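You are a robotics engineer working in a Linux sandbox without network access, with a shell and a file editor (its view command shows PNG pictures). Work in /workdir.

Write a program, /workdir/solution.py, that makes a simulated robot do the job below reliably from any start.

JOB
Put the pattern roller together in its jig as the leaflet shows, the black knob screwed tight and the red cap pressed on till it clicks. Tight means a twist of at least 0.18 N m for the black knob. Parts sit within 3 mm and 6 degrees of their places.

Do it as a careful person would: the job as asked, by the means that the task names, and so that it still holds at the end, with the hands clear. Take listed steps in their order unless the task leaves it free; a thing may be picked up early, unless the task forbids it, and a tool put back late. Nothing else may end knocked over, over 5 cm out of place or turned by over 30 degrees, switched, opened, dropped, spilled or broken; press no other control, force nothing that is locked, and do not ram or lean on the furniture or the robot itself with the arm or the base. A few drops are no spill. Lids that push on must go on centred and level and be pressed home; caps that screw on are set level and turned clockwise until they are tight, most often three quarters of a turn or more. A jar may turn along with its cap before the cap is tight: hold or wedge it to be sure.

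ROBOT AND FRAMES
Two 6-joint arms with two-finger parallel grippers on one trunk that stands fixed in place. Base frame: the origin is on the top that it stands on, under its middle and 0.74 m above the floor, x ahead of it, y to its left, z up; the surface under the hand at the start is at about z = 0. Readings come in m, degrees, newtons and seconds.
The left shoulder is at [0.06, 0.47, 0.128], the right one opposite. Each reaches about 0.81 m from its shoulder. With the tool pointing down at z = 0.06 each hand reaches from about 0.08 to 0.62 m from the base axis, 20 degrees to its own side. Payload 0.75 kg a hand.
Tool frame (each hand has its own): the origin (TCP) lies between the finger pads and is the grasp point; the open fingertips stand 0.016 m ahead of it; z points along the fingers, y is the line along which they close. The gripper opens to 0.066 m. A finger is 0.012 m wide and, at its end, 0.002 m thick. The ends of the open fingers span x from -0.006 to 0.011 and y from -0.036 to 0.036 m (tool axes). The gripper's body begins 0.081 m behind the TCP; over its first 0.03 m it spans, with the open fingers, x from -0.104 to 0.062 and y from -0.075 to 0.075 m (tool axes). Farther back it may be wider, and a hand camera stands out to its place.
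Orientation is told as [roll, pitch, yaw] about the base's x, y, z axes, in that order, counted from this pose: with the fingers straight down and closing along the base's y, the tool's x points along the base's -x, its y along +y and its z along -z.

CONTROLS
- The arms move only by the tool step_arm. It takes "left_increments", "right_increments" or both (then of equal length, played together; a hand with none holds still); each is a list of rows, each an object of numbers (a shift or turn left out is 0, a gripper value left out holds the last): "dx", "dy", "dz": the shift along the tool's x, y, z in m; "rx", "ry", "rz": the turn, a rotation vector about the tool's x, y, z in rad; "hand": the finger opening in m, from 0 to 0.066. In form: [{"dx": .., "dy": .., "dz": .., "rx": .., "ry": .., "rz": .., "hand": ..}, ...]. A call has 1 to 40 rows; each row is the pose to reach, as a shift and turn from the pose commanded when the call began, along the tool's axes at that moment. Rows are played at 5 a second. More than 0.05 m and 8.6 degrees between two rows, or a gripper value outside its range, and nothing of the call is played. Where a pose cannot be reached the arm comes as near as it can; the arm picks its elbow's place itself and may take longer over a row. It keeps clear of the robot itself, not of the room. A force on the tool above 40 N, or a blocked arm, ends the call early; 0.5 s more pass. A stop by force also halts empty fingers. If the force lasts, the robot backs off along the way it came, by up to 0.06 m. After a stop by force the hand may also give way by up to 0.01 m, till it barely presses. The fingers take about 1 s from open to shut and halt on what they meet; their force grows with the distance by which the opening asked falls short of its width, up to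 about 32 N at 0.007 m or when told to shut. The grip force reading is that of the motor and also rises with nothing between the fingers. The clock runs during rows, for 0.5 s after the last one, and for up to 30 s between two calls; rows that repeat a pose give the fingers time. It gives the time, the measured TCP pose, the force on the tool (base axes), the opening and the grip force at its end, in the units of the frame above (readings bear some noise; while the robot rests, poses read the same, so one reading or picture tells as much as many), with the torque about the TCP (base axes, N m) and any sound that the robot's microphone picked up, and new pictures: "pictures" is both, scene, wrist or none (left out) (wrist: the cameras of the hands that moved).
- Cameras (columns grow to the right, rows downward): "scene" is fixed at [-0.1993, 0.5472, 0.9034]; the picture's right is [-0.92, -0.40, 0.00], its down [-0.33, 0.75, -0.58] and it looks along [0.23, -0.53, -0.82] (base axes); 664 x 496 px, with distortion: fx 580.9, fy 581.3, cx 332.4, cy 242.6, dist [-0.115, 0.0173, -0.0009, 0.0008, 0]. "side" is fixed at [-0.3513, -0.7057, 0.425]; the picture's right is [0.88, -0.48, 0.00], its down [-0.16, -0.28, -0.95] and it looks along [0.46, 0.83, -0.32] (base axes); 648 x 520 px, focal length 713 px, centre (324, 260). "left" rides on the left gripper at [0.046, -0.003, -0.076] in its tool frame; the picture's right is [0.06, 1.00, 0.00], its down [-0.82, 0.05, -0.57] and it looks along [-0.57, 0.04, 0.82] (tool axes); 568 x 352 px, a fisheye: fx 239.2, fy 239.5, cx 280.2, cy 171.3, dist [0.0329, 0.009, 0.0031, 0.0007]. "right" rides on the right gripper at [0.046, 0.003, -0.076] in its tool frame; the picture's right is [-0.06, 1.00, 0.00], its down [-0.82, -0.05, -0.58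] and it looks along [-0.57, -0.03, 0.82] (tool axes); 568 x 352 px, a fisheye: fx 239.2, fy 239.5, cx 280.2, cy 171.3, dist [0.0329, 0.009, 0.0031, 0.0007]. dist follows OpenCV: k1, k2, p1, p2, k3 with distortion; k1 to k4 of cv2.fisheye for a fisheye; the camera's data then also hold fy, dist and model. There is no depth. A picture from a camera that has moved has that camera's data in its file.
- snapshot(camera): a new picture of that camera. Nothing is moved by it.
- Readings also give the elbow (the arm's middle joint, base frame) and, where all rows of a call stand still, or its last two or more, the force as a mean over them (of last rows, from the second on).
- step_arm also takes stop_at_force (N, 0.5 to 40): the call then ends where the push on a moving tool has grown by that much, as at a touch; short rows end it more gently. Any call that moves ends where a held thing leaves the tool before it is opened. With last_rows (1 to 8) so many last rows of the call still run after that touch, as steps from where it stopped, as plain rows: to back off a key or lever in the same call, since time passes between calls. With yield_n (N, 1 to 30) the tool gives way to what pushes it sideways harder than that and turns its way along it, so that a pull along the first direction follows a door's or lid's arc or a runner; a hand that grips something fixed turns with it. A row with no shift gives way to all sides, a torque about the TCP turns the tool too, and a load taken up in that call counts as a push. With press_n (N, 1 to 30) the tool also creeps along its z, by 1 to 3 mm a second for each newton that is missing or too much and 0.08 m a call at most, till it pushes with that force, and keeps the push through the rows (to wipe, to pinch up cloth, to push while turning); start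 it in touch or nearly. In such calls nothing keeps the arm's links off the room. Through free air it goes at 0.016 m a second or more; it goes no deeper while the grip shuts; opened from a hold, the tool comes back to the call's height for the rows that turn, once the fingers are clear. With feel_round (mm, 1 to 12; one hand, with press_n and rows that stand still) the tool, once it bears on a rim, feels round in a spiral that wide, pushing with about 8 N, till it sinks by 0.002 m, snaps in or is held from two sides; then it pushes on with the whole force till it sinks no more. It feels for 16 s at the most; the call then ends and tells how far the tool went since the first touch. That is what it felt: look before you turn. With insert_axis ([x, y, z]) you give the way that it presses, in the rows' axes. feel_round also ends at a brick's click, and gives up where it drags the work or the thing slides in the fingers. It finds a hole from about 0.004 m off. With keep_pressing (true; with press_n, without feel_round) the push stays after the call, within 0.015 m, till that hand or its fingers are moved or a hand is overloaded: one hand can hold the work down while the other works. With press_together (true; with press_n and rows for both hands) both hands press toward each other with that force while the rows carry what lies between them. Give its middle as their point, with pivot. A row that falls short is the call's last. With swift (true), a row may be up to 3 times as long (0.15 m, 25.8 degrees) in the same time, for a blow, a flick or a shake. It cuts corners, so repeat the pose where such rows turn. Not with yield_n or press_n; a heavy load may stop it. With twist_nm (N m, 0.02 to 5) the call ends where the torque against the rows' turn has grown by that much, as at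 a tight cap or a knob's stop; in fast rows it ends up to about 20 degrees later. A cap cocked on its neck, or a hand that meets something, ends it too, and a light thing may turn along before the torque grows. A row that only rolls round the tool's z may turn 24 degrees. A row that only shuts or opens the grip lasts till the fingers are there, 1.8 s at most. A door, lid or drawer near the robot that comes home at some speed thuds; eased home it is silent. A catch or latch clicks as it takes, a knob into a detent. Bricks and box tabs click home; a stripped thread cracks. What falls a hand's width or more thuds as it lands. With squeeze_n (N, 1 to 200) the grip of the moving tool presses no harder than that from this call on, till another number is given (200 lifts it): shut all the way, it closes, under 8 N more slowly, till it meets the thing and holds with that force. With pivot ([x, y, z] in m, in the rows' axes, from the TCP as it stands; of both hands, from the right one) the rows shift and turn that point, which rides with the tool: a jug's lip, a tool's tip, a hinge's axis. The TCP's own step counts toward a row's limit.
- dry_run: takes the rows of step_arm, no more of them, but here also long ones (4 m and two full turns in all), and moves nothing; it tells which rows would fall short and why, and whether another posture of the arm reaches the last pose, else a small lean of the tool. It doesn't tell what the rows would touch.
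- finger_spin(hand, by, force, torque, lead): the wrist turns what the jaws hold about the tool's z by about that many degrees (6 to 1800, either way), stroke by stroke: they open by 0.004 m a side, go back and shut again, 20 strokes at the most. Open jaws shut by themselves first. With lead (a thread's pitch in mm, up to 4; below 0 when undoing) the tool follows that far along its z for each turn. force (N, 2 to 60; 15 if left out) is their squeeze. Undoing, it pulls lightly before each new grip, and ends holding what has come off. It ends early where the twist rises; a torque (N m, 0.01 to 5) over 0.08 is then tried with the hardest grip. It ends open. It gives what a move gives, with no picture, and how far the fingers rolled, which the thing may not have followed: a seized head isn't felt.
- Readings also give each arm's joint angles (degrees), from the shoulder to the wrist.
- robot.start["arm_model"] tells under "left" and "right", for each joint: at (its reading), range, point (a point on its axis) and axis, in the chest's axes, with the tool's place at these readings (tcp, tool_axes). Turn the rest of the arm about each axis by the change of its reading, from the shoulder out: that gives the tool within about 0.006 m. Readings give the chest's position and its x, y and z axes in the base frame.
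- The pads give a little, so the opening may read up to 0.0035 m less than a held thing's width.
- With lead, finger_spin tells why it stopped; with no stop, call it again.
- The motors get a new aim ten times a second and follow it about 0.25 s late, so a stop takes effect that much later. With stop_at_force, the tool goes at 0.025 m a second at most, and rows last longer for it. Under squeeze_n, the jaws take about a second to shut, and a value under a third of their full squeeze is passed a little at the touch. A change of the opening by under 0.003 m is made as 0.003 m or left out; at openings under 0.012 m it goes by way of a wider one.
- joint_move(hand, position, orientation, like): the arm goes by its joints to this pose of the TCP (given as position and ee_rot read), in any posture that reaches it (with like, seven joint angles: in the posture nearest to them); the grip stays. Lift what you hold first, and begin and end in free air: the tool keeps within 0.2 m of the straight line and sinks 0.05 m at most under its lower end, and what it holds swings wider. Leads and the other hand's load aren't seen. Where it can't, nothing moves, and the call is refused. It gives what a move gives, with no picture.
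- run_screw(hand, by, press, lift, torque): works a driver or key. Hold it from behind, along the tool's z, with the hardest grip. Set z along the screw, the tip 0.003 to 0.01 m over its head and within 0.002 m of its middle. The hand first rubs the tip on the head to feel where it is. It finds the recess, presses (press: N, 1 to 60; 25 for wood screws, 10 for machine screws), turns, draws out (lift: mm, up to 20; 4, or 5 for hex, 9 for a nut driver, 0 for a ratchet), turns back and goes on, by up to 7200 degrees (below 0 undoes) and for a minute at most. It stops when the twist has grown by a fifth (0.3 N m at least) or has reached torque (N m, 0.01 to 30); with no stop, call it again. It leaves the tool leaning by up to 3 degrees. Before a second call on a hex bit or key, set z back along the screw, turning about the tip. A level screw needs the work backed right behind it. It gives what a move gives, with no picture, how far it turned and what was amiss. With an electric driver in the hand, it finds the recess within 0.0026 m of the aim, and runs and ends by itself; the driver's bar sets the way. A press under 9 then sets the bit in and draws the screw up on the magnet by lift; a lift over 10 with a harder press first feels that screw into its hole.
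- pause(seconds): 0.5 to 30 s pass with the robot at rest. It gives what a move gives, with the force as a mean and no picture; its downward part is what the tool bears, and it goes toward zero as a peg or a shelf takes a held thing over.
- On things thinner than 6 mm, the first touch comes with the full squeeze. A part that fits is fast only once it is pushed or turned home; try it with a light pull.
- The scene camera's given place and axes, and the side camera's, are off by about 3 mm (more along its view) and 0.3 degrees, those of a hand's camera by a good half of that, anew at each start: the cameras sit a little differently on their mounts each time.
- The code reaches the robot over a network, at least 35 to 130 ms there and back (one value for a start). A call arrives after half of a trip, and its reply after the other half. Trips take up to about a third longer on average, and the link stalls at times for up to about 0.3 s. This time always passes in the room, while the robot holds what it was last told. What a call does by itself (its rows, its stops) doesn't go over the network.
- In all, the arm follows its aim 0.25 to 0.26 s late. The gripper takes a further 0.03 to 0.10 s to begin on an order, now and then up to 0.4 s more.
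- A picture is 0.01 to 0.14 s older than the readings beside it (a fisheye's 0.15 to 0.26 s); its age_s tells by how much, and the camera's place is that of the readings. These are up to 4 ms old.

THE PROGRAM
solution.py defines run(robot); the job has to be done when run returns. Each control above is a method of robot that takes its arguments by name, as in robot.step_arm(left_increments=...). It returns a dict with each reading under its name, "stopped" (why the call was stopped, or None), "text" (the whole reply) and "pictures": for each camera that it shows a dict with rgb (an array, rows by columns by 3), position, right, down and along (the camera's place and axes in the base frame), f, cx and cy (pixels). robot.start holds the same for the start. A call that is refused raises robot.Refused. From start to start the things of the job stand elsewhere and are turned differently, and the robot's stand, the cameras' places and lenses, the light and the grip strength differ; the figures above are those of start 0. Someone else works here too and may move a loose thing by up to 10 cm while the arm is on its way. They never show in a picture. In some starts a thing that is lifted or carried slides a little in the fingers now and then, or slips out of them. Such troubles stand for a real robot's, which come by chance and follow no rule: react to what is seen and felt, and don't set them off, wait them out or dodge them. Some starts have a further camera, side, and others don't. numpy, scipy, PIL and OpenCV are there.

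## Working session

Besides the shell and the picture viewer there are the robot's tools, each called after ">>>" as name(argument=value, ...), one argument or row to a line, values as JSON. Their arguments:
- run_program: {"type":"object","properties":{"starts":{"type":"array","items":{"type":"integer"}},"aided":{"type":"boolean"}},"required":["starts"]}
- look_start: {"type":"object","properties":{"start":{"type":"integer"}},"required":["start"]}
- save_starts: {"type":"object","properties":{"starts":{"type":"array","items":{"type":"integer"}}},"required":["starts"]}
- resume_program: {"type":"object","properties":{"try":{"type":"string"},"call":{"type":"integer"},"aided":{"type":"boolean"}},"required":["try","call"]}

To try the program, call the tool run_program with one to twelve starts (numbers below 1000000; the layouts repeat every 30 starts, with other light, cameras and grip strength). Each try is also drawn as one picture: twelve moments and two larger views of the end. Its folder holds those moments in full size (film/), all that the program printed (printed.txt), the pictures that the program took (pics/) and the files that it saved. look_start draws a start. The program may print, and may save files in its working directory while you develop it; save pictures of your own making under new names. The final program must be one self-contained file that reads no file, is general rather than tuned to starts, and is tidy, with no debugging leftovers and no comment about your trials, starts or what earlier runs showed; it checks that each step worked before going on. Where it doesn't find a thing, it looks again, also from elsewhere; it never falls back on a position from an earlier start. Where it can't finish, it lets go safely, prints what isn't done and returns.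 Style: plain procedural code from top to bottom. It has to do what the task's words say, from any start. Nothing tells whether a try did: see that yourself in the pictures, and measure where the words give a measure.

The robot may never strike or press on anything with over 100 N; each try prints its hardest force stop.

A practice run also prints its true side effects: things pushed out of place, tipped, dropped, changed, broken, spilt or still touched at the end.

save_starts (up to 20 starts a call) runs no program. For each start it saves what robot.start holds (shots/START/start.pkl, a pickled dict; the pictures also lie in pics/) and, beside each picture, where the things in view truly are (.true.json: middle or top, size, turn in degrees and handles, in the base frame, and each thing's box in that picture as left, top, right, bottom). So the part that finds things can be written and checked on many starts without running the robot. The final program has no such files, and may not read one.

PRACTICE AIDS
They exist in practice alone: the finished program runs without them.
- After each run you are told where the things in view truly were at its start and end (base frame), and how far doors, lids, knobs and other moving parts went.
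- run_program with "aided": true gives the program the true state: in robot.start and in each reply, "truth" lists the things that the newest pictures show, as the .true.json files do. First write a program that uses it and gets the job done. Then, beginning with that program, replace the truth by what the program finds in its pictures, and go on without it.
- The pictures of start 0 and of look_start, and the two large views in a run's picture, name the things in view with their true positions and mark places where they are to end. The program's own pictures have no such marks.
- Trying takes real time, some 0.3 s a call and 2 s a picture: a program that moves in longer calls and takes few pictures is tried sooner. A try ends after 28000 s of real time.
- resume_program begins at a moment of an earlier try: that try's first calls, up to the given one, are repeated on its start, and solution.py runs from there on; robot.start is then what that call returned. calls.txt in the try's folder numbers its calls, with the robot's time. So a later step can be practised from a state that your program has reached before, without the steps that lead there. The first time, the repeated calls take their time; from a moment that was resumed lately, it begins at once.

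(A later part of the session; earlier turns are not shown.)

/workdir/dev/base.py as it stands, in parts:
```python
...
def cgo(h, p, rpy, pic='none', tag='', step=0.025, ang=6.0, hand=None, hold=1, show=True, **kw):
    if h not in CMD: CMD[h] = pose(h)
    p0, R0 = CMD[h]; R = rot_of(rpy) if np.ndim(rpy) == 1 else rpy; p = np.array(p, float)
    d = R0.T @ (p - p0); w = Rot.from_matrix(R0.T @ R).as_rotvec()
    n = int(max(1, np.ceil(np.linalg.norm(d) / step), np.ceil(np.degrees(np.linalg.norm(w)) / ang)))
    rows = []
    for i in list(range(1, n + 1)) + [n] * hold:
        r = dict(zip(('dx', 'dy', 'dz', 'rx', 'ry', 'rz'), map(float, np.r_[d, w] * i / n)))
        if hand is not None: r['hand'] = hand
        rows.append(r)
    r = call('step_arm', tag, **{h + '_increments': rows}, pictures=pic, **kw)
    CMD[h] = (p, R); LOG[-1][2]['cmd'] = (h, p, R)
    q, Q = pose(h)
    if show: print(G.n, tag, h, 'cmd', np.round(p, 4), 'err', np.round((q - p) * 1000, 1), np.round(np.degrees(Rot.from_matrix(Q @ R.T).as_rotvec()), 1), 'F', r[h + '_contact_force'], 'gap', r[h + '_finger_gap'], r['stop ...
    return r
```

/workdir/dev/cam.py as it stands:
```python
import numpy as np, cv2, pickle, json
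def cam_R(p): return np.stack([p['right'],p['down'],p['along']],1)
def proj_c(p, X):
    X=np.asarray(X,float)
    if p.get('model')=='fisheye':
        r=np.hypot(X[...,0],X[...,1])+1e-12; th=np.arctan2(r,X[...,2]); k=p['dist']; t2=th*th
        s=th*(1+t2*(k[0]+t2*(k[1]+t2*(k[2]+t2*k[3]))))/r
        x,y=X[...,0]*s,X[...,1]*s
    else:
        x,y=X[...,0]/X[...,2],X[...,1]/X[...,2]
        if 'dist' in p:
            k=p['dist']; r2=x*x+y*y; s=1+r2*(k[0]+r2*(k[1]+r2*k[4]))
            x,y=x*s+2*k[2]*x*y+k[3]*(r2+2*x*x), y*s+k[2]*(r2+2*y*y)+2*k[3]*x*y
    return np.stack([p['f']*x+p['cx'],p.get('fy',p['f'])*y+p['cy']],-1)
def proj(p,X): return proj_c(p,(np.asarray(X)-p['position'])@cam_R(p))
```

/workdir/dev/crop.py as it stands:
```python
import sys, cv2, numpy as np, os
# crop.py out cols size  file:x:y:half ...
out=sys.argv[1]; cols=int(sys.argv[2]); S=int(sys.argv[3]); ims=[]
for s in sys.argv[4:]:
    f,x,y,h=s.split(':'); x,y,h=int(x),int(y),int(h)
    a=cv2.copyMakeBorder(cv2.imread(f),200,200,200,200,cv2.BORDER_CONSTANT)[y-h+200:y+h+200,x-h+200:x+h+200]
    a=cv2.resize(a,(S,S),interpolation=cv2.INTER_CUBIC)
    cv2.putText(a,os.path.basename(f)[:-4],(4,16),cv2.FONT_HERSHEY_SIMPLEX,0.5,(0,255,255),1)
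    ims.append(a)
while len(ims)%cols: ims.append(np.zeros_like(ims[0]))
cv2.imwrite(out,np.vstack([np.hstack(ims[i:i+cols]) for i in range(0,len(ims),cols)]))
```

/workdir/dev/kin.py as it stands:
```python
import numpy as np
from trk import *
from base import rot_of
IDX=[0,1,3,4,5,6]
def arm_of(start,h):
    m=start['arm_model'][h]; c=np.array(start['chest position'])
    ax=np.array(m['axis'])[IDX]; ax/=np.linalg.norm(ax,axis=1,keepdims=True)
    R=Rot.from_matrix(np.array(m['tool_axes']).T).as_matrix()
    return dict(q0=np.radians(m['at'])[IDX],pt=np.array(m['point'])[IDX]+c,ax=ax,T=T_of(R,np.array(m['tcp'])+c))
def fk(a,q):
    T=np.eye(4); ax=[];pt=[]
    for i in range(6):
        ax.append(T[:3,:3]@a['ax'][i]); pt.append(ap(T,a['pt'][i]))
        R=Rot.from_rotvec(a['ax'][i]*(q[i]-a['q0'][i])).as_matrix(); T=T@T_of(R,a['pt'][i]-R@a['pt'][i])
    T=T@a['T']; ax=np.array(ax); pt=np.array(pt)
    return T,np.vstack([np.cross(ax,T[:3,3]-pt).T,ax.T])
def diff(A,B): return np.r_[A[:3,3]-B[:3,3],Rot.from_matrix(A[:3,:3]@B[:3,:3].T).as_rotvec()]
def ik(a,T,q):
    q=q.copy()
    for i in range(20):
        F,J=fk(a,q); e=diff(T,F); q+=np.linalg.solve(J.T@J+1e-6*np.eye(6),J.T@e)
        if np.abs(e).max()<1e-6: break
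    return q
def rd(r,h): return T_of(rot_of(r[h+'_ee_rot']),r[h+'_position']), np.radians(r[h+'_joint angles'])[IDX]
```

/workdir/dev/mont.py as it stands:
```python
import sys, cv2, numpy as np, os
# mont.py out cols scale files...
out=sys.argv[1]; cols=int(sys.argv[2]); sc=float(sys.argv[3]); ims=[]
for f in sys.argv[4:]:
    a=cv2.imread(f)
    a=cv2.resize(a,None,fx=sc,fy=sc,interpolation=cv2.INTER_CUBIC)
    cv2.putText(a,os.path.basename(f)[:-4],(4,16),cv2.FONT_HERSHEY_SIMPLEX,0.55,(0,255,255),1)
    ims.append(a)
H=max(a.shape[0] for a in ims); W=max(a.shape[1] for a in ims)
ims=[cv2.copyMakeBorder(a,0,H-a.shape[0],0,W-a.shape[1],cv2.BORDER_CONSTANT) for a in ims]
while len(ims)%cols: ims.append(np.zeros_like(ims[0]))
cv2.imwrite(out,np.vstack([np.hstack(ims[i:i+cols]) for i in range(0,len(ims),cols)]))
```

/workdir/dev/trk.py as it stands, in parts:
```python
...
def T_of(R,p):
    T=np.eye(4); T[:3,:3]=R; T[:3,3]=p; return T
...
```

View /workdir/dev/a.png

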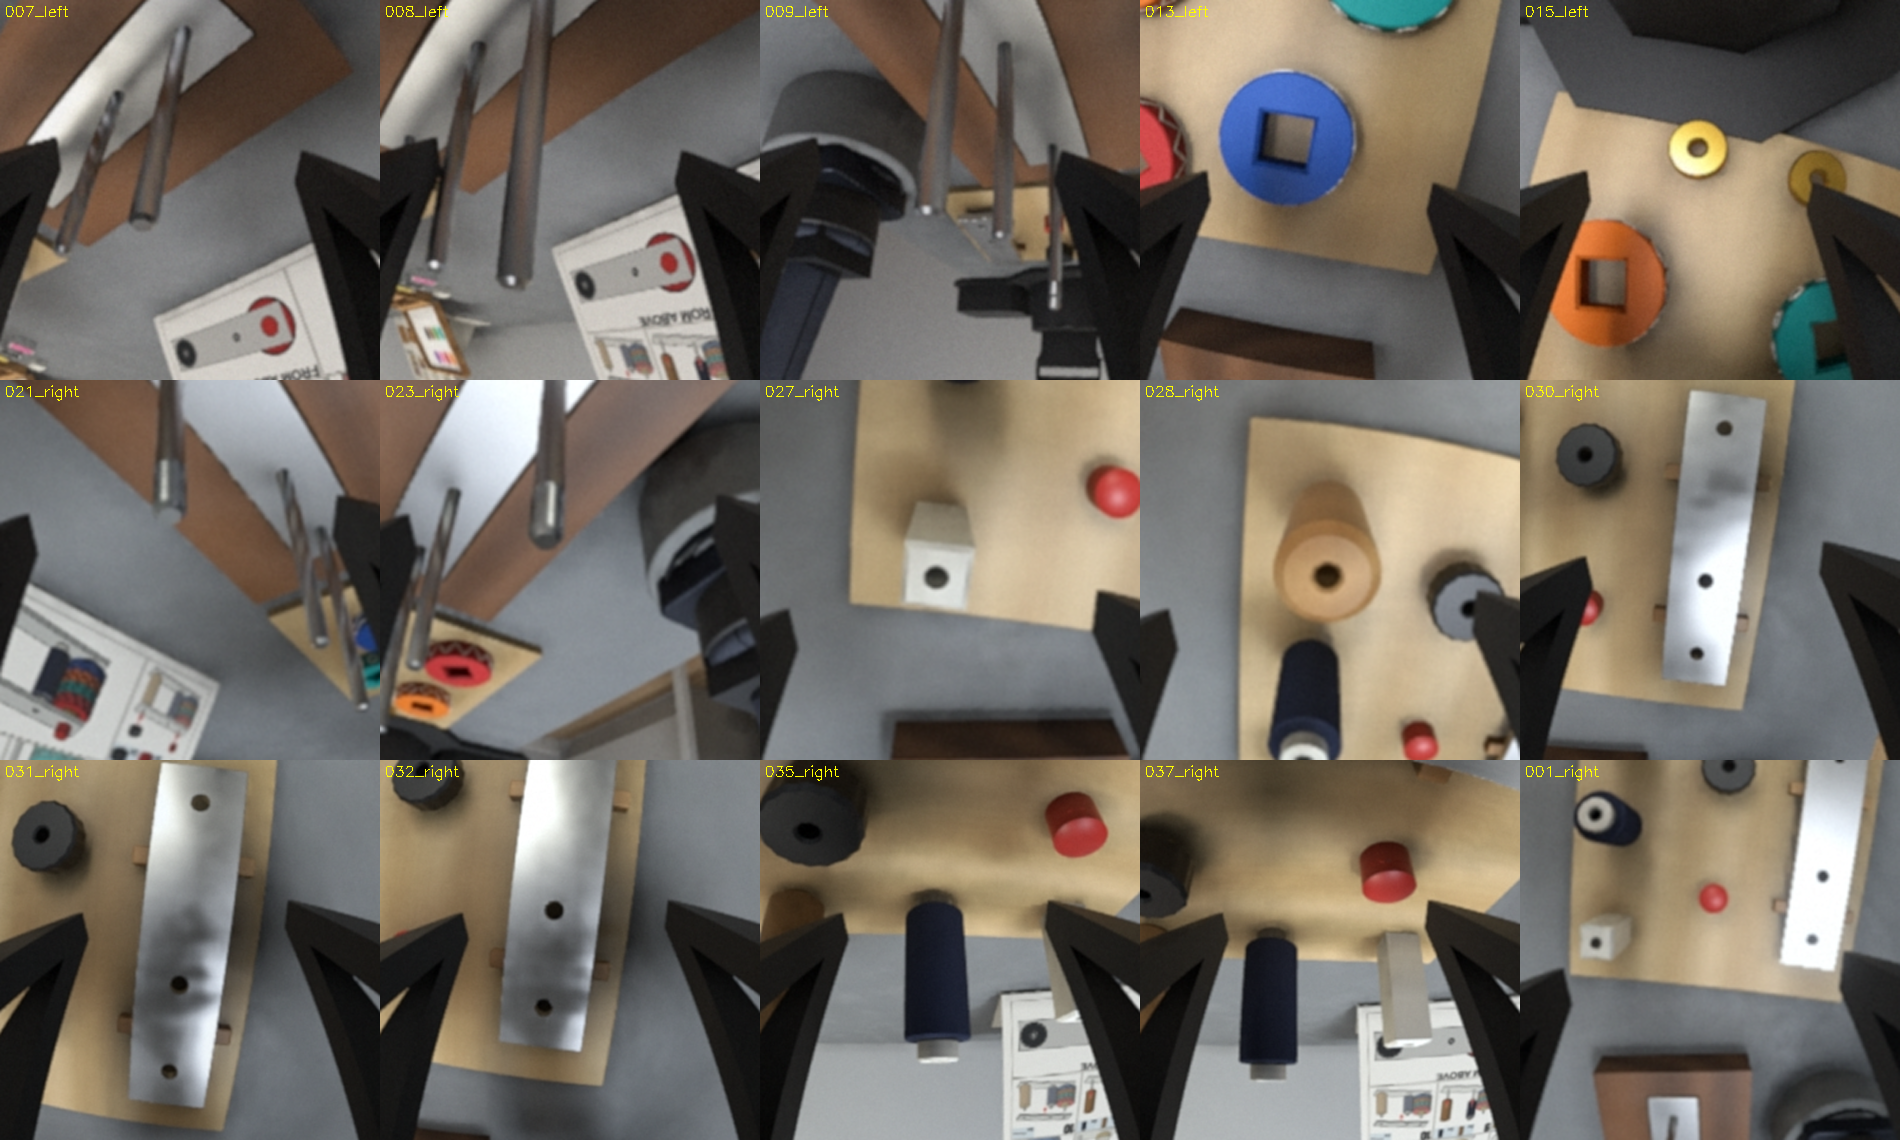

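```bash
cd /workdir; (cat dev/base.py | sed 's/if show: print/if False: print/'; echo "CLOSE=False"; cat dev/e4.py) > solution.py
```

```text
(no output)
```

>>> run_program(
  starts=[36,37,49,53,54,57,68,70],
  aided=true,
)

```text
start 36: the program ran to its end; ended at 35 s after 14 calls; force stops 0; side effects: none; picture: runs/008_start36/film.png
truly, at the start (base frame, m): blue wave ring middle [0.134, 0.208, 0.015], turned -97.0 degrees; orange diamond ring middle [0.05, 0.304, 0.015], turned -85.0 degrees; teal bubble ring middle [0.145, 0.292, 0.015], turned -73.0 degrees; red zigzag ring middle [0.039, 0.22, 0.015], turned -61.0 degrees; brass collar middle [0.081, 0.362, 0.012], turned 83.0 degrees; brass collar middle [0.131, 0.356, 0.012], turned 83.0 degrees; square core middle [0.129, -0.131, 0.036], turned -72.0 degrees; ink roller middle [0.149, -0.193, 0.044], turned -72.0 degrees; wooden grip middle [0.17, -0.255, 0.044], turned -72.0 degrees; side plate middle [0.032, -0.232, 0.019], turned -72.0 degrees; black knob middle [0.105, -0.25, 0.017], turned 108.0 degrees; red axle cap middle [0.08, -0.174, 0.016], turned 108.0 degrees; pattern roller leaflet middle [0.428, 0.067, 0.133], turned -83.0 degrees; roller frame middle [0.125, 0.03, 0.072], turned -90.0 degrees; roller jig middle [0.125, 0.03, 0.015], turned -90.0 degrees; ring board middle [0.092, 0.277, 0.004], turned -97.0 degrees
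truly, at the end (base frame, m): blue wave ring middle [0.134, 0.208, 0.015], turned -97.0 degrees; orange diamond ring middle [0.05, 0.304, 0.015], turned -85.0 degrees; teal bubble ring middle [0.145, 0.292, 0.015], turned -73.0 degrees; red zigzag ring middle [0.039, 0.22, 0.015], turned -61.0 degrees; brass collar middle [0.081, 0.362, 0.012], turned 83.0 degrees; brass collar middle [0.131, 0.356, 0.012], turned 83.0 degrees; square core middle [0.129, -0.131, 0.036], turned -72.0 degrees; ink roller middle [0.149, -0.193, 0.044], turned -72.0 degrees; wooden grip middle [0.17, -0.255, 0.044], turned -72.0 degrees; side plate middle [0.032, -0.232, 0.019], turned -72.0 degrees; black knob middle [0.105, -0.25, 0.017], turned 108.0 degrees; red axle cap middle [0.08, -0.174, 0.016], turned 108.0 degrees; roller parts board middle [0.09, -0.213, 0.011], turned -72.0 degrees; ring board middle [0.092, 0.277, 0.004], turned -97.0 degrees; roller frame middle [0.125, 0.03, 0.072], turned -90.0 degrees; roller jig middle [0.125, 0.03, 0.015], turned -90.0 degrees

start 37: the program ran to its end; ended at 35 s after 14 calls; force stops 0; side effects: none; picture: runs/008_start37/film.png
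truly, at the start (base frame, m): blue wave ring middle [0.152, 0.21, 0.015], turned -98.0 degrees; orange diamond ring middle [0.069, 0.307, 0.015], turned -86.0 degrees; teal bubble ring middle [0.163, 0.295, 0.015], turned -74.0 degrees; red zigzag ring middle [0.058, 0.223, 0.015], turned -62.0 degrees; brass collar middle [0.1, 0.364, 0.012], turned 82.0 degrees; brass collar middle [0.15, 0.358, 0.012], turned 82.0 degrees; square core middle [0.151, -0.158, 0.036], turned -104.0 degrees; ink roller middle [0.136, -0.222, 0.044], turned -104.0 degrees; wooden grip middle [0.121, -0.285, 0.044], turned -104.0 degrees; side plate middle [0.015, -0.193, 0.019], turned -104.0 degrees; black knob middle [0.068, -0.247, 0.017], turned 76.0 degrees; red axle cap middle [0.087, -0.169, 0.016], turned 76.0 degrees; pattern roller leaflet middle [0.451, 0.106, 0.133], turned -93.0 degrees; roller frame middle [0.125, 0.03, 0.072], turned -90.0 degrees; roller jig middle [0.125, 0.03, 0.015], turned -90.0 degrees; ring board middle [0.111, 0.279, 0.004], turned -98.0 degrees
truly, at the end (base frame, m): blue wave ring middle [0.152, 0.21, 0.015], turned -98.0 degrees; orange diamond ring middle [0.069, 0.307, 0.015], turned -86.0 degrees; teal bubble ring middle [0.163, 0.295, 0.015], turned -74.0 degrees; red zigzag ring middle [0.058, 0.223, 0.015], turned -62.0 degrees; brass collar middle [0.1, 0.364, 0.012], turned 82.0 degrees; brass collar middle [0.15, 0.358, 0.012], turned 82.0 degrees; square core middle [0.151, -0.158, 0.036], turned -104.0 degrees; ink roller middle [0.136, -0.222, 0.044], turned -104.0 degrees; wooden grip middle [0.121, -0.285, 0.044], turned -104.0 degrees; side plate middle [0.015, -0.193, 0.019], turned -104.0 degrees; black knob middle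 [0.068, -0.247, 0.017], turned 76.0 degrees; red axle cap middle [0.087, -0.169, 0.016], turned 76.0 degrees; roller parts board middle [0.075, -0.207, 0.011], turned -104.0 degrees; ring board middle [0.111, 0.279, 0.004], turned -98.0 degrees; roller frame middle [0.125, 0.03, 0.072], turned -90.0 degrees; roller jig middle [0.125, 0.03, 0.015], turned -90.0 degrees

start 49: the program ran to its end; ended at 36 s after 14 calls; force stops 0; side effects: none; picture: runs/008_start49/film.png
truly, at the start (base frame, m): blue wave ring middle [0.156, 0.208, 0.015], turned -98.0 degrees; orange diamond ring middle [0.073, 0.305, 0.015], turned -86.0 degrees; teal bubble ring middle [0.167, 0.292, 0.015], turned -74.0 degrees; red zigzag ring middle [0.062, 0.221, 0.015], turned -62.0 degrees; brass collar middle [0.104, 0.362, 0.012], turned 82.0 degrees; brass collar middle [0.154, 0.356, 0.012], turned 82.0 degrees; square core middle [0.137, -0.165, 0.036], turned -109.0 degrees; ink roller middle [0.115, -0.226, 0.044], turned -109.0 degrees; wooden grip middle [0.094, -0.288, 0.044], turned -109.0 degrees; side plate middle [-0.002, -0.186, 0.019], turned -109.0 degrees; black knob middle [0.045, -0.244, 0.017], turned 71.0 degrees; red axle cap middle [0.072, -0.169, 0.016], turned 71.0 degrees; pattern roller leaflet middle [0.404, 0.009, 0.133], turned -72.0 degrees; ring board middle [0.115, 0.277, 0.004], turned -98.0 degrees; roller frame middle [0.125, 0.03, 0.072], turned -90.0 degrees; roller jig middle [0.125, 0.03, 0.015], turned -90.0 degrees
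truly, at the end (base frame, m): blue wave ring middle [0.156, 0.208, 0.015], turned -98.0 degrees; orange diamond ring middle [0.073, 0.305, 0.015], turned -86.0 degrees; teal bubble ring middle [0.167, 0.292, 0.015], turned -74.0 degrees; red zigzag ring middle [0.062, 0.221, 0.015], turned -62.0 degrees; brass collar middle [0.104, 0.362, 0.012], turned 82.0 degrees; brass collar middle [0.154, 0.356, 0.012], turned 82.0 degrees; square core middle [0.137, -0.165, 0.036], turned -109.0 degrees; ink roller middle [0.115, -0.226, 0.044], turned -109.0 degrees; wooden grip middle [0.094, -0.288, 0.044], turned -109.0 degrees; side plate middle [-0.002, -0.186, 0.019], turned -109.0 degrees; black knob middle [0.045, -0.244, 0.017], turned 71.0 degrees; red axle cap middle [0.072, -0.169, 0.016], turned 71.0 degrees; roller parts board middle [0.057, -0.206, 0.011], turned -109.0 degrees; ring board middle [0.115, 0.277, 0.004], turned -98.0 degrees; roller frame middle [0.125, 0.03, 0.072], turned -90.0 degrees; roller jig middle [0.125, 0.03, 0.015], turned -90.0 degrees

start 53: the program ran to its end; ended at 35 s after 14 calls; force stops 0; side effects: none; picture: runs/008_start53/film.png
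truly, at the start (base frame, m): blue wave ring middle [0.155, 0.214, 0.015], turned -86.0 degrees; orange diamond ring middle [0.054, 0.291, 0.015], turned -74.0 degrees; teal bubble ring middle [0.149, 0.299, 0.015], turned -62.0 degrees; red zigzag ring middle [0.06, 0.207, 0.015], turned -50.0 degrees; brass collar middle [0.072, 0.354, 0.012], turned 94.0 degrees; brass collar middle [0.122, 0.358, 0.012], turned 94.0 degrees; square core middle [0.104, -0.125, 0.036], turned -76.0 degrees; ink roller middle [0.12, -0.188, 0.044], turned -76.0 degrees; wooden grip middle [0.136, -0.251, 0.044], turned -76.0 degrees; side plate middle [0.0, -0.218, 0.019], turned -76.0 degrees; black knob middle [0.072, -0.242, 0.017], turned 104.0 degrees; red axle cap middle [0.052, -0.164, 0.016], turned 104.0 degrees; pattern roller leaflet middle [0.416, 0.022, 0.133], turned -88.0 degrees; roller frame middle [0.125, 0.03, 0.072], turned -90.0 degrees; roller jig middle [0.125, 0.03, 0.015], turned -90.0 degrees; ring board middle [0.101, 0.273, 0.004], turned -86.0 degrees
truly, at the end (base frame, m): blue wave ring middle [0.155, 0.214, 0.015], turned -86.0 degrees; orange diamond ring middle [0.054, 0.291, 0.015], turned -74.0 degrees; teal bubble ring middle [0.149, 0.299, 0.015], turned -62.0 degrees; red zigzag ring middle [0.06, 0.207, 0.015], turned -50.0 degrees; brass collar middle [0.072, 0.354, 0.012], turned 94.0 degrees; brass collar middle [0.122, 0.358, 0.012], turned 94.0 degrees; square core middle [0.104, -0.125, 0.036], turned -76.0 degrees; ink roller middle [0.12, -0.188, 0.044], turned -76.0 degrees; wooden grip middle [0.136, -0.251, 0.044], turned -76.0 degrees; side plate middle [0.0, -0.218, 0.019], turned -76.0 degrees; black knob middle [0.072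, -0.242, 0.017], turned 104.0 degrees; red axle cap middle [0.052, -0.164, 0.016], turned 104.0 degrees; roller parts board middle [0.06, -0.203, 0.011], turned -76.0 degrees; ring board middle [0.101, 0.273, 0.004], turned -86.0 degrees; roller frame middle [0.125, 0.03, 0.072], turned -90.0 degrees; roller jig middle [0.125, 0.03, 0.015], turned -90.0 degrees

start 54: the program ran to its end; ended at 37 s after 14 calls; force stops 0; side effects: none; picture: runs/008_start54/film.png
truly, at the start (base frame, m): blue wave ring middle [0.147, 0.214, 0.015], turned -88.0 degrees; orange diamond ring middle [0.049, 0.295, 0.015], turned -76.0 degrees; teal bubble ring middle [0.144, 0.298, 0.015], turned -64.0 degrees; red zigzag ring middle [0.053, 0.21, 0.015], turned -52.0 degrees; brass collar middle [0.07, 0.357, 0.012], turned 92.0 degrees; brass collar middle [0.12, 0.359, 0.012], turned 92.0 degrees; square core middle [0.147, -0.18, 0.036], turned -113.0 degrees; ink roller middle [0.121, -0.239, 0.044], turned -113.0 degrees; wooden grip middle [0.095, -0.299, 0.044], turned -113.0 degrees; side plate middle [0.007, -0.191, 0.019], turned -113.0 degrees; black knob middle [0.05, -0.253, 0.017], turned 67.0 degrees; red axle cap middle [0.082, -0.179, 0.016], turned 67.0 degrees; pattern roller leaflet middle [0.452, 0.097, 0.133], turned -99.0 degrees; roller frame middle [0.125, 0.03, 0.072], turned -90.0 degrees; roller jig middle [0.125, 0.03, 0.015], turned -90.0 degrees; teal t-shirt middle [0.508, 0.554, 0.03], its own corners (two of the hem, then the upper outer ends) [[0.543, 0.542, 0.002], [0.534, 0.484, 0.002], [0.553, 0.521, 0.023], [0.474, 0.553, 0.002]], the middle of its top edge [0.475, 0.49, 0.003], 21% lying open
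truly, at the end (base frame, m): blue wave ring middle [0.147, 0.214, 0.015], turned -88.0 degrees; orange diamond ring middle [0.049, 0.295, 0.015], turned -76.0 degrees; teal bubble ring middle [0.144, 0.298, 0.015], turned -64.0 degrees; red zigzag ring middle [0.053, 0.21, 0.015], turned -52.0 degrees; brass collar middle [0.07, 0.357, 0.012], turned 92.0 degrees; brass collar middle [0.12, 0.359, 0.012], turned 92.0 degrees; square core middle [0.147, -0.18, 0.036], turned -113.0 degrees; ink roller middle [0.121, -0.239, 0.044], turned -113.0 degrees; wooden grip middle [0.095, -0.299, 0.044], turned -113.0 degrees; side plate middle [0.007, -0.191, 0.019], turned -113.0 degrees; black knob middle [0.05, -0.253, 0.017], turned 67.0 degrees; red axle cap middle [0.082, -0.179, 0.016], turned 67.0 degrees; roller parts board middle [0.064, -0.215, 0.011], turned -113.0 degrees; ring board middle [0.095, 0.275, 0.004], turned -88.0 degrees; roller frame middle [0.125, 0.03, 0.072], turned -90.0 degrees; roller jig middle [0.125, 0.03, 0.015], turned -90.0 degrees

start 57: the program ran to its end; ended at 35 s after 14 calls; force stops 0; side effects: none; picture: runs/008_start57/film.png
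truly, at the start (base frame, m): blue wave ring middle [0.15, 0.212, 0.015], turned -90.0 degrees; orange diamond ring middle [0.055, 0.297, 0.015], turned -78.0 degrees; teal bubble ring middle [0.15, 0.297, 0.015], turned -66.0 degrees; red zigzag ring middle [0.055, 0.212, 0.015], turned -54.0 degrees; brass collar middle [0.078, 0.358, 0.012], turned 90.0 degrees; brass collar middle [0.128, 0.358, 0.012], turned 90.0 degrees; square core middle [0.148, -0.144, 0.036], turned -96.0 degrees; ink roller middle [0.141, -0.209, 0.044], turned -96.0 degrees; wooden grip middle [0.134, -0.273, 0.044], turned -96.0 degrees; side plate middle [0.018, -0.195, 0.019], turned -96.0 degrees; black knob middle [0.077, -0.242, 0.017], turned 84.0 degrees; red axle cap middle [0.086, -0.162, 0.016], turned 84.0 degrees; pattern roller leaflet middle [0.438, 0.122, 0.133], turned -74.0 degrees; roller frame middle [0.125, 0.03, 0.072], turned -90.0 degrees; roller jig middle [0.125, 0.03, 0.015], turned -90.0 degrees; ring board middle [0.1, 0.275, 0.004], turned -90.0 degrees
truly, at the end (base frame, m): blue wave ring middle [0.15, 0.212, 0.015], turned -90.0 degrees; orange diamond ring middle [0.055, 0.297, 0.015], turned -78.0 degrees; teal bubble ring middle [0.15, 0.297, 0.015], turned -66.0 degrees; red zigzag ring middle [0.055, 0.212, 0.015], turned -54.0 degrees; brass collar middle [0.078, 0.358, 0.012], turned 90.0 degrees; brass collar middle [0.128, 0.358, 0.012], turned 90.0 degrees; square core middle [0.148, -0.144, 0.036], turned -96.0 degrees; ink roller middle [0.141, -0.209, 0.044], turned -96.0 degrees; wooden grip middle [0.134, -0.273, 0.044], turned -96.0 degrees; side plate middle [0.018, -0.195, 0.019], turned -96.0 degrees; black knob middle [0.077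, -0.242, 0.017], turned 84.0 degrees; red axle cap middle [0.086, -0.162, 0.016], turned 84.0 degrees; roller parts board middle [0.08, -0.202, 0.011], turned -96.0 degrees; ring board middle [0.1, 0.275, 0.004], turned -90.0 degrees; roller frame middle [0.125, 0.03, 0.072], turned -90.0 degrees; roller jig middle [0.125, 0.03, 0.015], turned -90.0 degrees

start 68: the program ran to its end; ended at 36 s after 14 calls; force stops 0; side effects: none; picture: runs/008_start68/film.png
truly, at the start (base frame, m): blue wave ring middle [0.15, 0.212, 0.015], turned -90.0 degrees; orange diamond ring middle [0.055, 0.297, 0.015], turned -78.0 degrees; teal bubble ring middle [0.15, 0.297, 0.015], turned -66.0 degrees; red zigzag ring middle [0.055, 0.212, 0.015], turned -54.0 degrees; brass collar middle [0.078, 0.358, 0.012], turned 90.0 degrees; brass collar middle [0.128, 0.358, 0.012], turned 90.0 degrees; square core middle [0.137, -0.165, 0.036], turned -98.0 degrees; ink roller middle [0.129, -0.229, 0.044], turned -98.0 degrees; wooden grip middle [0.12, -0.294, 0.044], turned -98.0 degrees; side plate middle [0.006, -0.213, 0.019], turned -98.0 degrees; black knob middle [0.064, -0.261, 0.017], turned 82.0 degrees; red axle cap middle [0.075, -0.182, 0.016], turned 82.0 degrees; pattern roller leaflet middle [0.45, -0.019, 0.133], turned -70.0 degrees; roller frame middle [0.125, 0.03, 0.072], turned -90.0 degrees; roller jig middle [0.125, 0.03, 0.015], turned -90.0 degrees; ring board middle [0.1, 0.275, 0.004], turned -90.0 degrees
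truly, at the end (base frame, m): blue wave ring middle [0.15, 0.212, 0.015], turned -90.0 degrees; orange diamond ring middle [0.055, 0.297, 0.015], turned -78.0 degrees; teal bubble ring middle [0.15, 0.297, 0.015], turned -66.0 degrees; red zigzag ring middle [0.055, 0.212, 0.015], turned -54.0 degrees; brass collar middle [0.078, 0.358, 0.012], turned 90.0 degrees; brass collar middle [0.128, 0.358, 0.012], turned 90.0 degrees; square core middle [0.137, -0.165, 0.036], turned -98.0 degrees; ink roller middle [0.129, -0.229, 0.044], turned -98.0 degrees; wooden grip middle [0.12, -0.294, 0.044], turned -98.0 degrees; side plate middle [0.006, -0.213, 0.019], turned -98.0 degrees; black knob middle [0.064, -0.261, 0.017], turned 82.0 degrees; red axle cap middle [0.075, -0.182, 0.016], turned 82.0 degrees; roller parts board middle [0.067, -0.221, 0.011], turned -98.0 degrees; ring board middle [0.1, 0.275, 0.004], turned -90.0 degrees; roller frame middle [0.125, 0.03, 0.072], turned -90.0 degrees; roller jig middle [0.125, 0.03, 0.015], turned -90.0 degrees

start 70: the program ran to its end; ended at 37 s after 14 calls; force stops 0; side effects: none; picture: runs/008_start70/film.png
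truly, at the start (base frame, m): blue wave ring middle [0.15, 0.212, 0.015], turned -90.0 degrees; orange diamond ring middle [0.055, 0.297, 0.015], turned -78.0 degrees; teal bubble ring middle [0.15, 0.297, 0.015], turned -66.0 degrees; red zigzag ring middle [0.055, 0.212, 0.015], turned -54.0 degrees; brass collar middle [0.078, 0.358, 0.012], turned 90.0 degrees; brass collar middle [0.128, 0.358, 0.012], turned 90.0 degrees; square core middle [0.125, -0.134, 0.036], turned -95.0 degrees; ink roller middle [0.119, -0.199, 0.044], turned -95.0 degrees; wooden grip middle [0.113, -0.263, 0.044], turned -95.0 degrees; side plate middle [-0.004, -0.187, 0.019], turned -95.0 degrees; black knob middle [0.056, -0.233, 0.017], turned 85.0 degrees; red axle cap middle [0.063, -0.153, 0.016], turned 85.0 degrees; pattern roller leaflet middle [0.408, 0.089, 0.133], turned -105.0 degrees; roller frame middle [0.125, 0.03, 0.072], turned -90.0 degrees; roller jig middle [0.125, 0.03, 0.015], turned -90.0 degrees; ring board middle [0.1, 0.275, 0.004], turned -90.0 degrees
truly, at the end (base frame, m): blue wave ring middle [0.15, 0.212, 0.015], turned -90.0 degrees; orange diamond ring middle [0.055, 0.297, 0.015], turned -78.0 degrees; teal bubble ring middle [0.15, 0.297, 0.015], turned -66.0 degrees; red zigzag ring middle [0.055, 0.212, 0.015], turned -54.0 degrees; brass collar middle [0.078, 0.358, 0.012], turned 90.0 degrees; brass collar middle [0.128, 0.358, 0.012], turned 90.0 degrees; square core middle [0.125, -0.134, 0.036], turned -95.0 degrees; ink roller middle [0.119, -0.199, 0.044], turned -95.0 degrees; wooden grip middle [0.113, -0.263, 0.044], turned -95.0 degrees; side plate middle [-0.004, -0.187, 0.019], turned -95.0 degrees; black knob middle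 [0.056, -0.233, 0.017], turned 85.0 degrees; red axle cap middle [0.063, -0.153, 0.016], turned 85.0 degrees; roller parts board middle [0.058, -0.193, 0.011], turned -95.0 degrees; ring board middle [0.1, 0.275, 0.004], turned -90.0 degrees; roller frame middle [0.125, 0.03, 0.072], turned -90.0 degrees; roller jig middle [0.125, 0.03, 0.015], turned -90.0 degrees
```

```bash
cd /workdir
ls runs/008_start36/pics | grep png | tr '\n' ' '; python3 - <<'E'
import pickle,cv2,numpy as np,glob
rows=[]
for d in sorted(glob.glob('/workdir/runs/008_*')):
    L=pickle.load(open(d+'/log.pkl','rb')); ims=[]
    for n,k,r in L:
        if n.split(':')[-1] in ('lb','collar','rb','plate','grip') or (n.endswith('jig') and len(ims)==2):
            h=r['cmd'][0]; ims.append(cv2.resize(r['pictures'][h]['rgb'][:250,110:460,::-1],None,fx=.9,fy=.9,interpolation=cv2.INTER_AREA))
    rows.append(np.hstack(ims))
cv2.imwrite('/workdir/dev/a.png',np.vstack(rows))
E
```

```text
000_left.png 000_right.png 000_scene.png 000_side.png 001_right.png 001_scene.png 002_left.png 002_scene.png 003_left.png 004_left.png 007_left.png 008_left.png 011_right.png 012_right.png 015_right.png 016_right.png 018_right.png 
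```

View /workdir/dev/a.png

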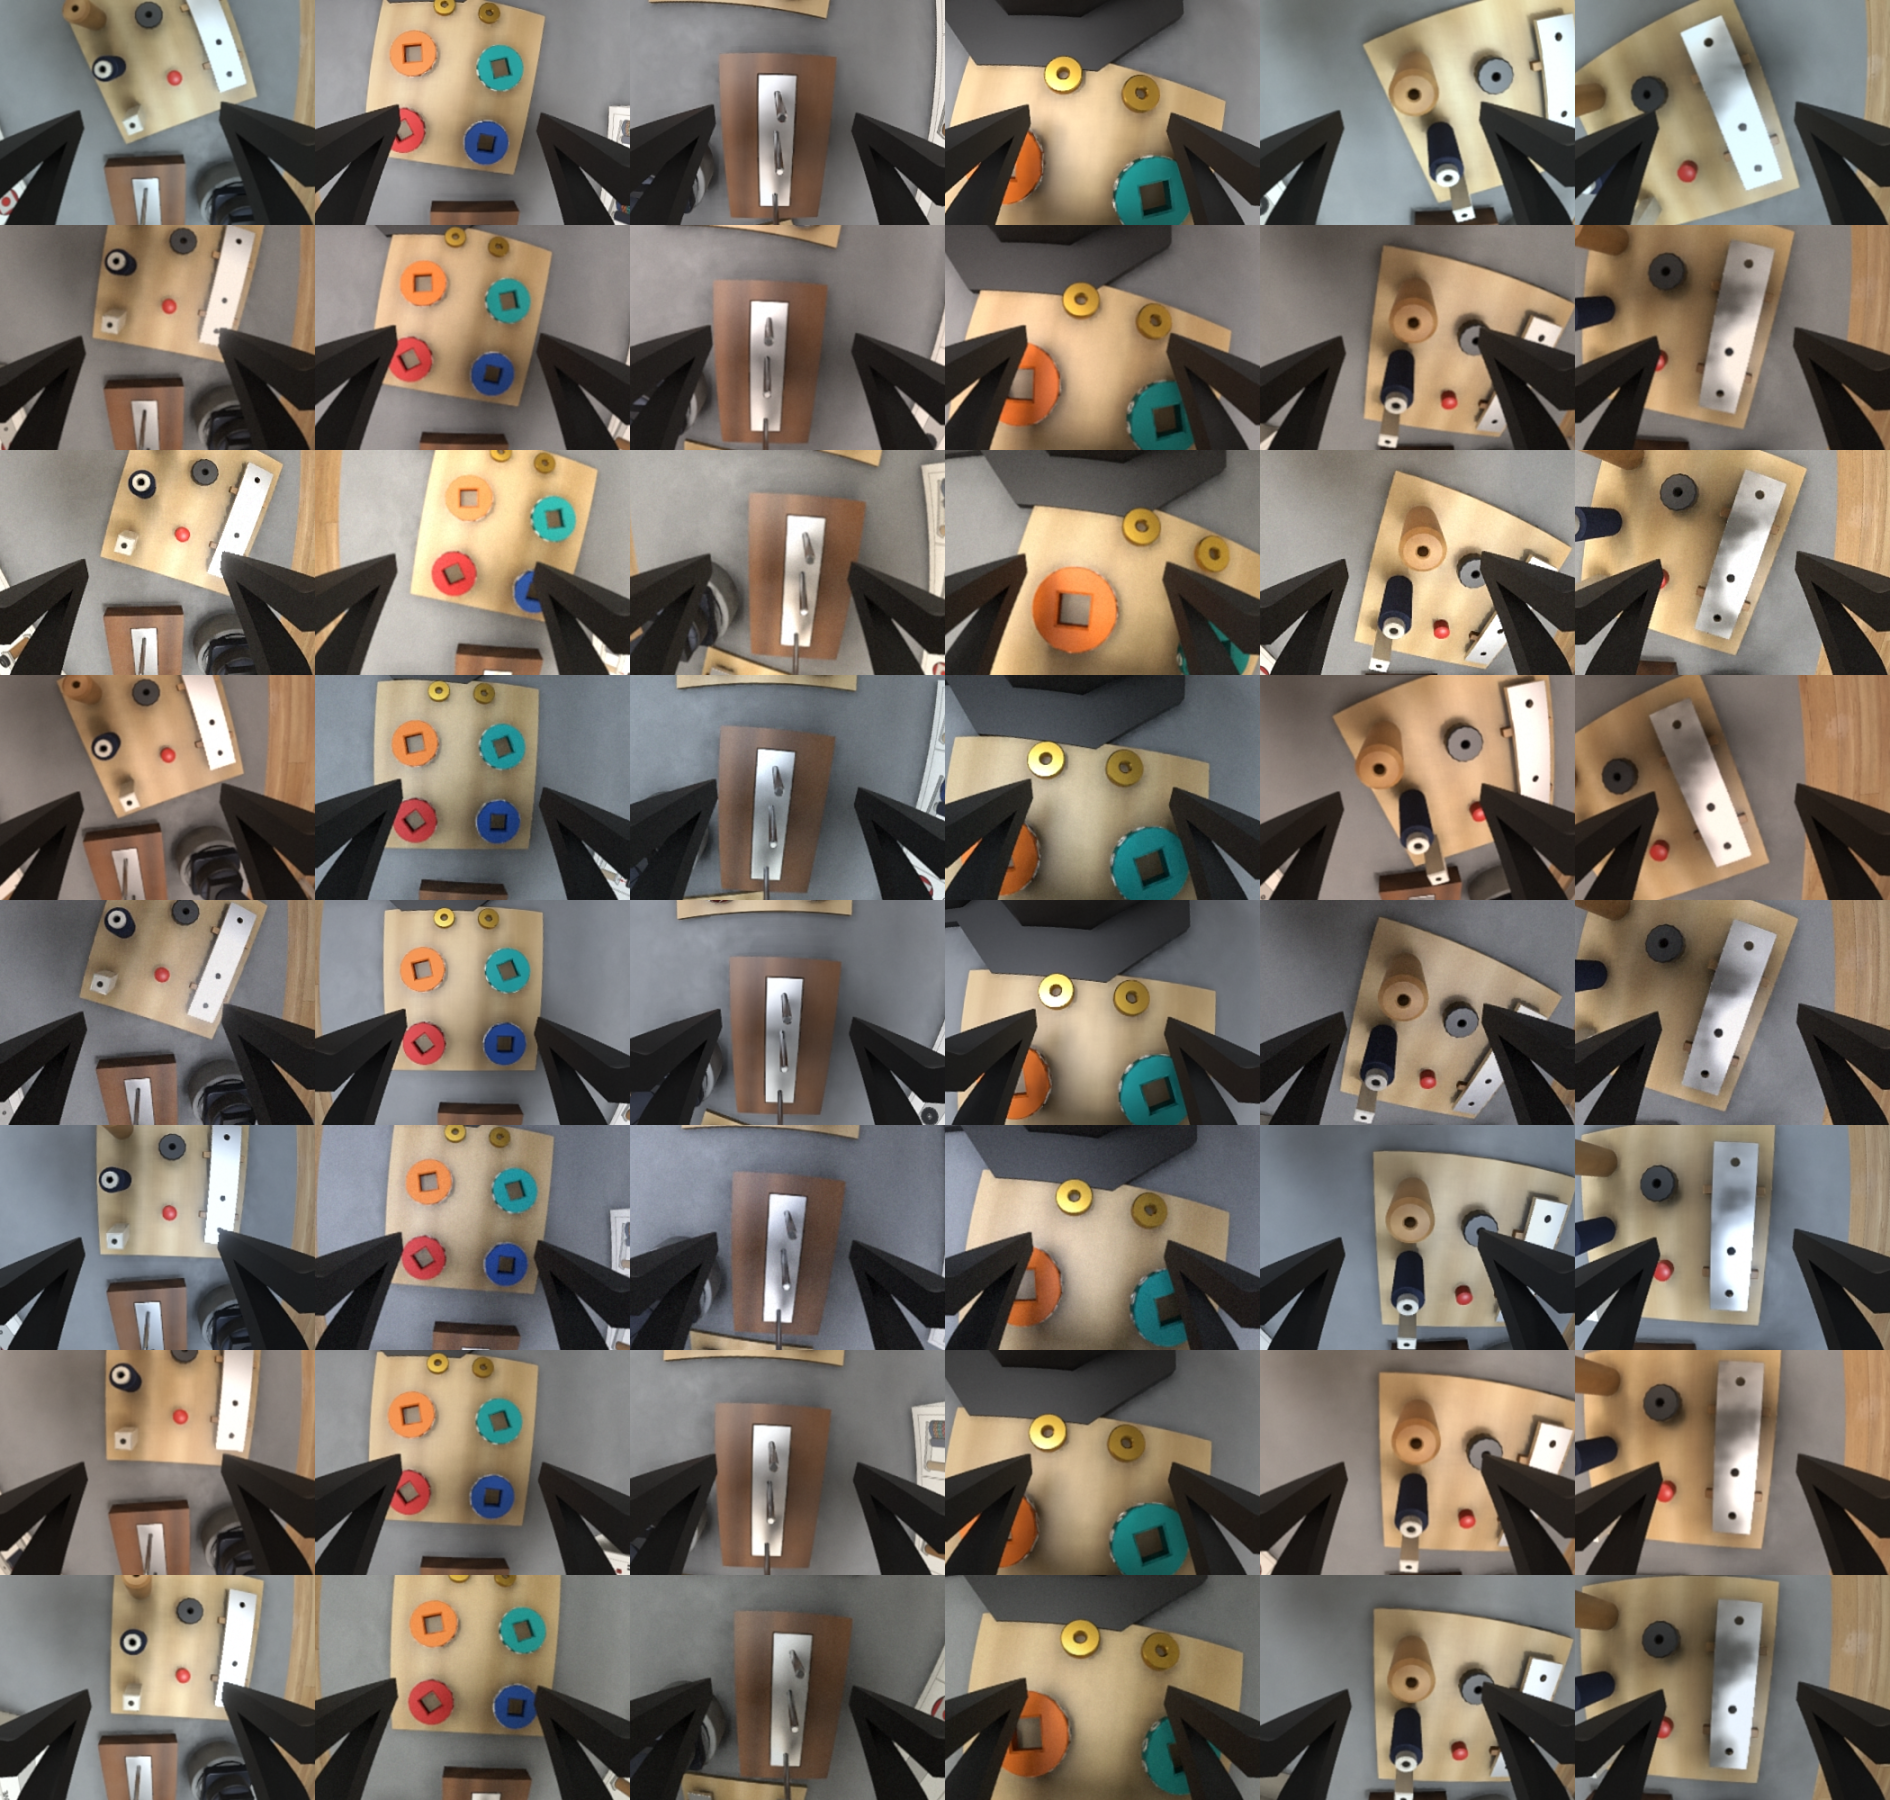

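```bash
cd /workdir; cat > dev/an4.py <<'E'
import sys,glob; sys.path.insert(0,'dev')
from kin import *
np.set_printoptions(suppress=True,linewidth=200,precision=2)
for d in ['runs/005_start0','runs/007_start1']+sorted(glob.glob('runs/008_*')):
  L=pickle.load(open(d+'/log.pkl','rb')); st=L[0][2]
  for h in ('left','right'):
    a=arm_of(st,h); rows=[]; Tp,qp=rd(st,h)
    for name,kw,r in L:
        if 'cmd' not in r or r['cmd'][0]!=h: continue
        T,q=rd(r,h); Tc=T_of(r['cmd'][2],r['cmd'][1]); qc=ik(a,Tc,q); qm=ik(a,T,q)
        e=diff(Tc,Tp); Tb=T_of(Rot.from_rotvec(-.2*e[3:]).as_matrix()@Tc[:3,:3],Tc[:3,3]-.2*e[:3])
        rows.append(np.degrees(np.r_[qc-qm,qc-ik(a,Tb,q)])); Tp=Tc
    A=np.array(rows); o=[]
    for j in range(6):
        p,m=A[A[:,6+j]>.5,j],A[A[:,6+j]<-.5,j]
        o.append((np.median(p)-np.median(m)) if len(p) and len(m) else np.nan)
    print(d[5:],h,np.array(o))
print([t for t in L[1][2]['truth']+L[2][2]['truth'] if 'board' in t['name']])
print(arm_of(st,'left'))
E
python3 dev/an4.py; P=runs/005_start0/pics; ls $P | grep left.png | head -9 | tr '\n' ' '; python3 - <<'E'
import cv2,numpy as np,pickle
L=pickle.load(open('/workdir/runs/005_start0/log.pkl','rb'))
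G=[r for n,k,r in L if n.endswith(':gap')]
ims=[]
for i in (0,4):
    a=G[i]['pictures']['right']['rgb'][100:,:300,::-1]
    a=(255*(a/255.)**.5).astype(np.uint8); a=cv2.resize(a,None,fx=3,fy=3,interpolation=cv2.INTER_CUBIC)
    for x in range(0,300,20): cv2.line(a,(x*3+1,0),(x*3+1,760),(0,255,255) if x%100==0 else (0,120,120),1); cv2.putText(a,str(x),(x*3+3,12),0,.4,(0,0,255))
    for y in range(100,352,20): cv2.line(a,(0,(y-100)*3+1),(900,(y-100)*3+1),(0,255,255) if y%100==0 else (0,120,120),1); cv2.putText(a,str(y),(2,(y-100)*3+14),0,.4,(0,0,255))
    ims.append(a)
cv2.imwrite('/workdir/dev/a.png',np.hstack(ims))
E
```

```text
005_start0 left [0.58 0.93 0.75 0.25 0.16 0.42]
005_start0 right [0.45 1.2  0.53 0.17 0.22 0.57]
007_start1 left [0.47 0.54 1.08 0.21 0.34 0.28]
007_start1 right [0.54 0.89 1.02 0.3  0.54 0.6 ]
008_start36 left [0.7  0.33 1.27 0.18 0.66 0.95]
008_start36 right [0.22 0.96 0.51  nan 0.06 0.21]
008_start37 left [0.71 0.67 0.59 0.11 0.28 0.57]
008_start37 right [0.58 0.83 1.07 0.51 0.32 0.81]
008_start49 left [0.49 0.61 1.01 0.23 0.41 0.75]
008_start49 right [0.53 1.04 1.05  nan 0.31 0.25]
008_start53 left [0.75 0.59 0.71 0.27 0.3  0.45]
008_start53 right [0.72 0.7  1.18  nan 0.26 0.33]
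008_start54 left [0.77 0.52 0.81 0.28 0.48 0.85]
008_start54 right [0.42 0.78 1.17  nan 0.57 0.33]
008_start57 left [0.57 0.93 1.27 0.28 0.4  0.53]
008_start57 right [0.33 0.93 0.73  nan 0.23 0.79]
008_start68 left [0.71 0.6  1.11 0.45 0.5  0.75]
008_start68 right [0.3  0.87 0.99  nan 0.13 0.53]
008_start70 left [0.74 0.64 0.99 0.22 0.39 0.89]
008_start70 right [0.51 0.83 1.03 0.57 0.39 0.57]
[{'name': 'roller parts board', 'centre': [0.058, -0.193, 0.011], 'size': [0.2, 0.19, 0.022], 'yaw': -95.0, 'tilt': 0, 'foot_top_z': [0.0, 0.022]}, {'name': 'ring board', 'centre': [0.1, 0.275, 0.004], 'size': [0.2, 0.19, 0.008], 'yaw': -90.0, 'tilt': 0, 'foot_top_z': [0.0, 0.008]}, {'name': 'roller parts board', 'centre': [0.058, -0.193, 0.011], 'size': [0.2, 0.19, 0.022], 'yaw': -95.0, 'tilt': 0, 'foot_top_z': [0.0, 0.022]}]
{'q0': array([0.86, 0.  , 1.34, 0.  , 1.82, 0.86]), 'pt': array([[0.06, 0.47, 0.08],
       [0.06, 0.47, 0.13],
       [0.1 , 0.42, 0.43],
       [0.23, 0.28, 0.47],
       [0.29, 0.2 , 0.5 ],
       [0.29, 0.21, 0.39]]), 'ax': array([[ 0.  ,  0.  , -1.  ],
       [ 0.76,  0.66,  0.  ],
       [ 0.76,  0.66,  0.  ],
       [-0.64,  0.74, -0.23],
       [ 0.76,  0.65, -0.  ],
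       [ 0.02, -0.01,  1.  ]]), 'T': array([[-1.  , -0.  , -0.02,  0.29],
       [-0.  ,  1.  ,  0.01,  0.21],
       [ 0.01,  0.01, -1.  ,  0.3 ],
       [ 0.  ,  0.  ,  0.  ,  1.  ]])}
000_left.png 004_left.png 005_left.png 006_left.png 007_left.png 009_left.png 010_left.png 011_left.png 014_left.png 
```

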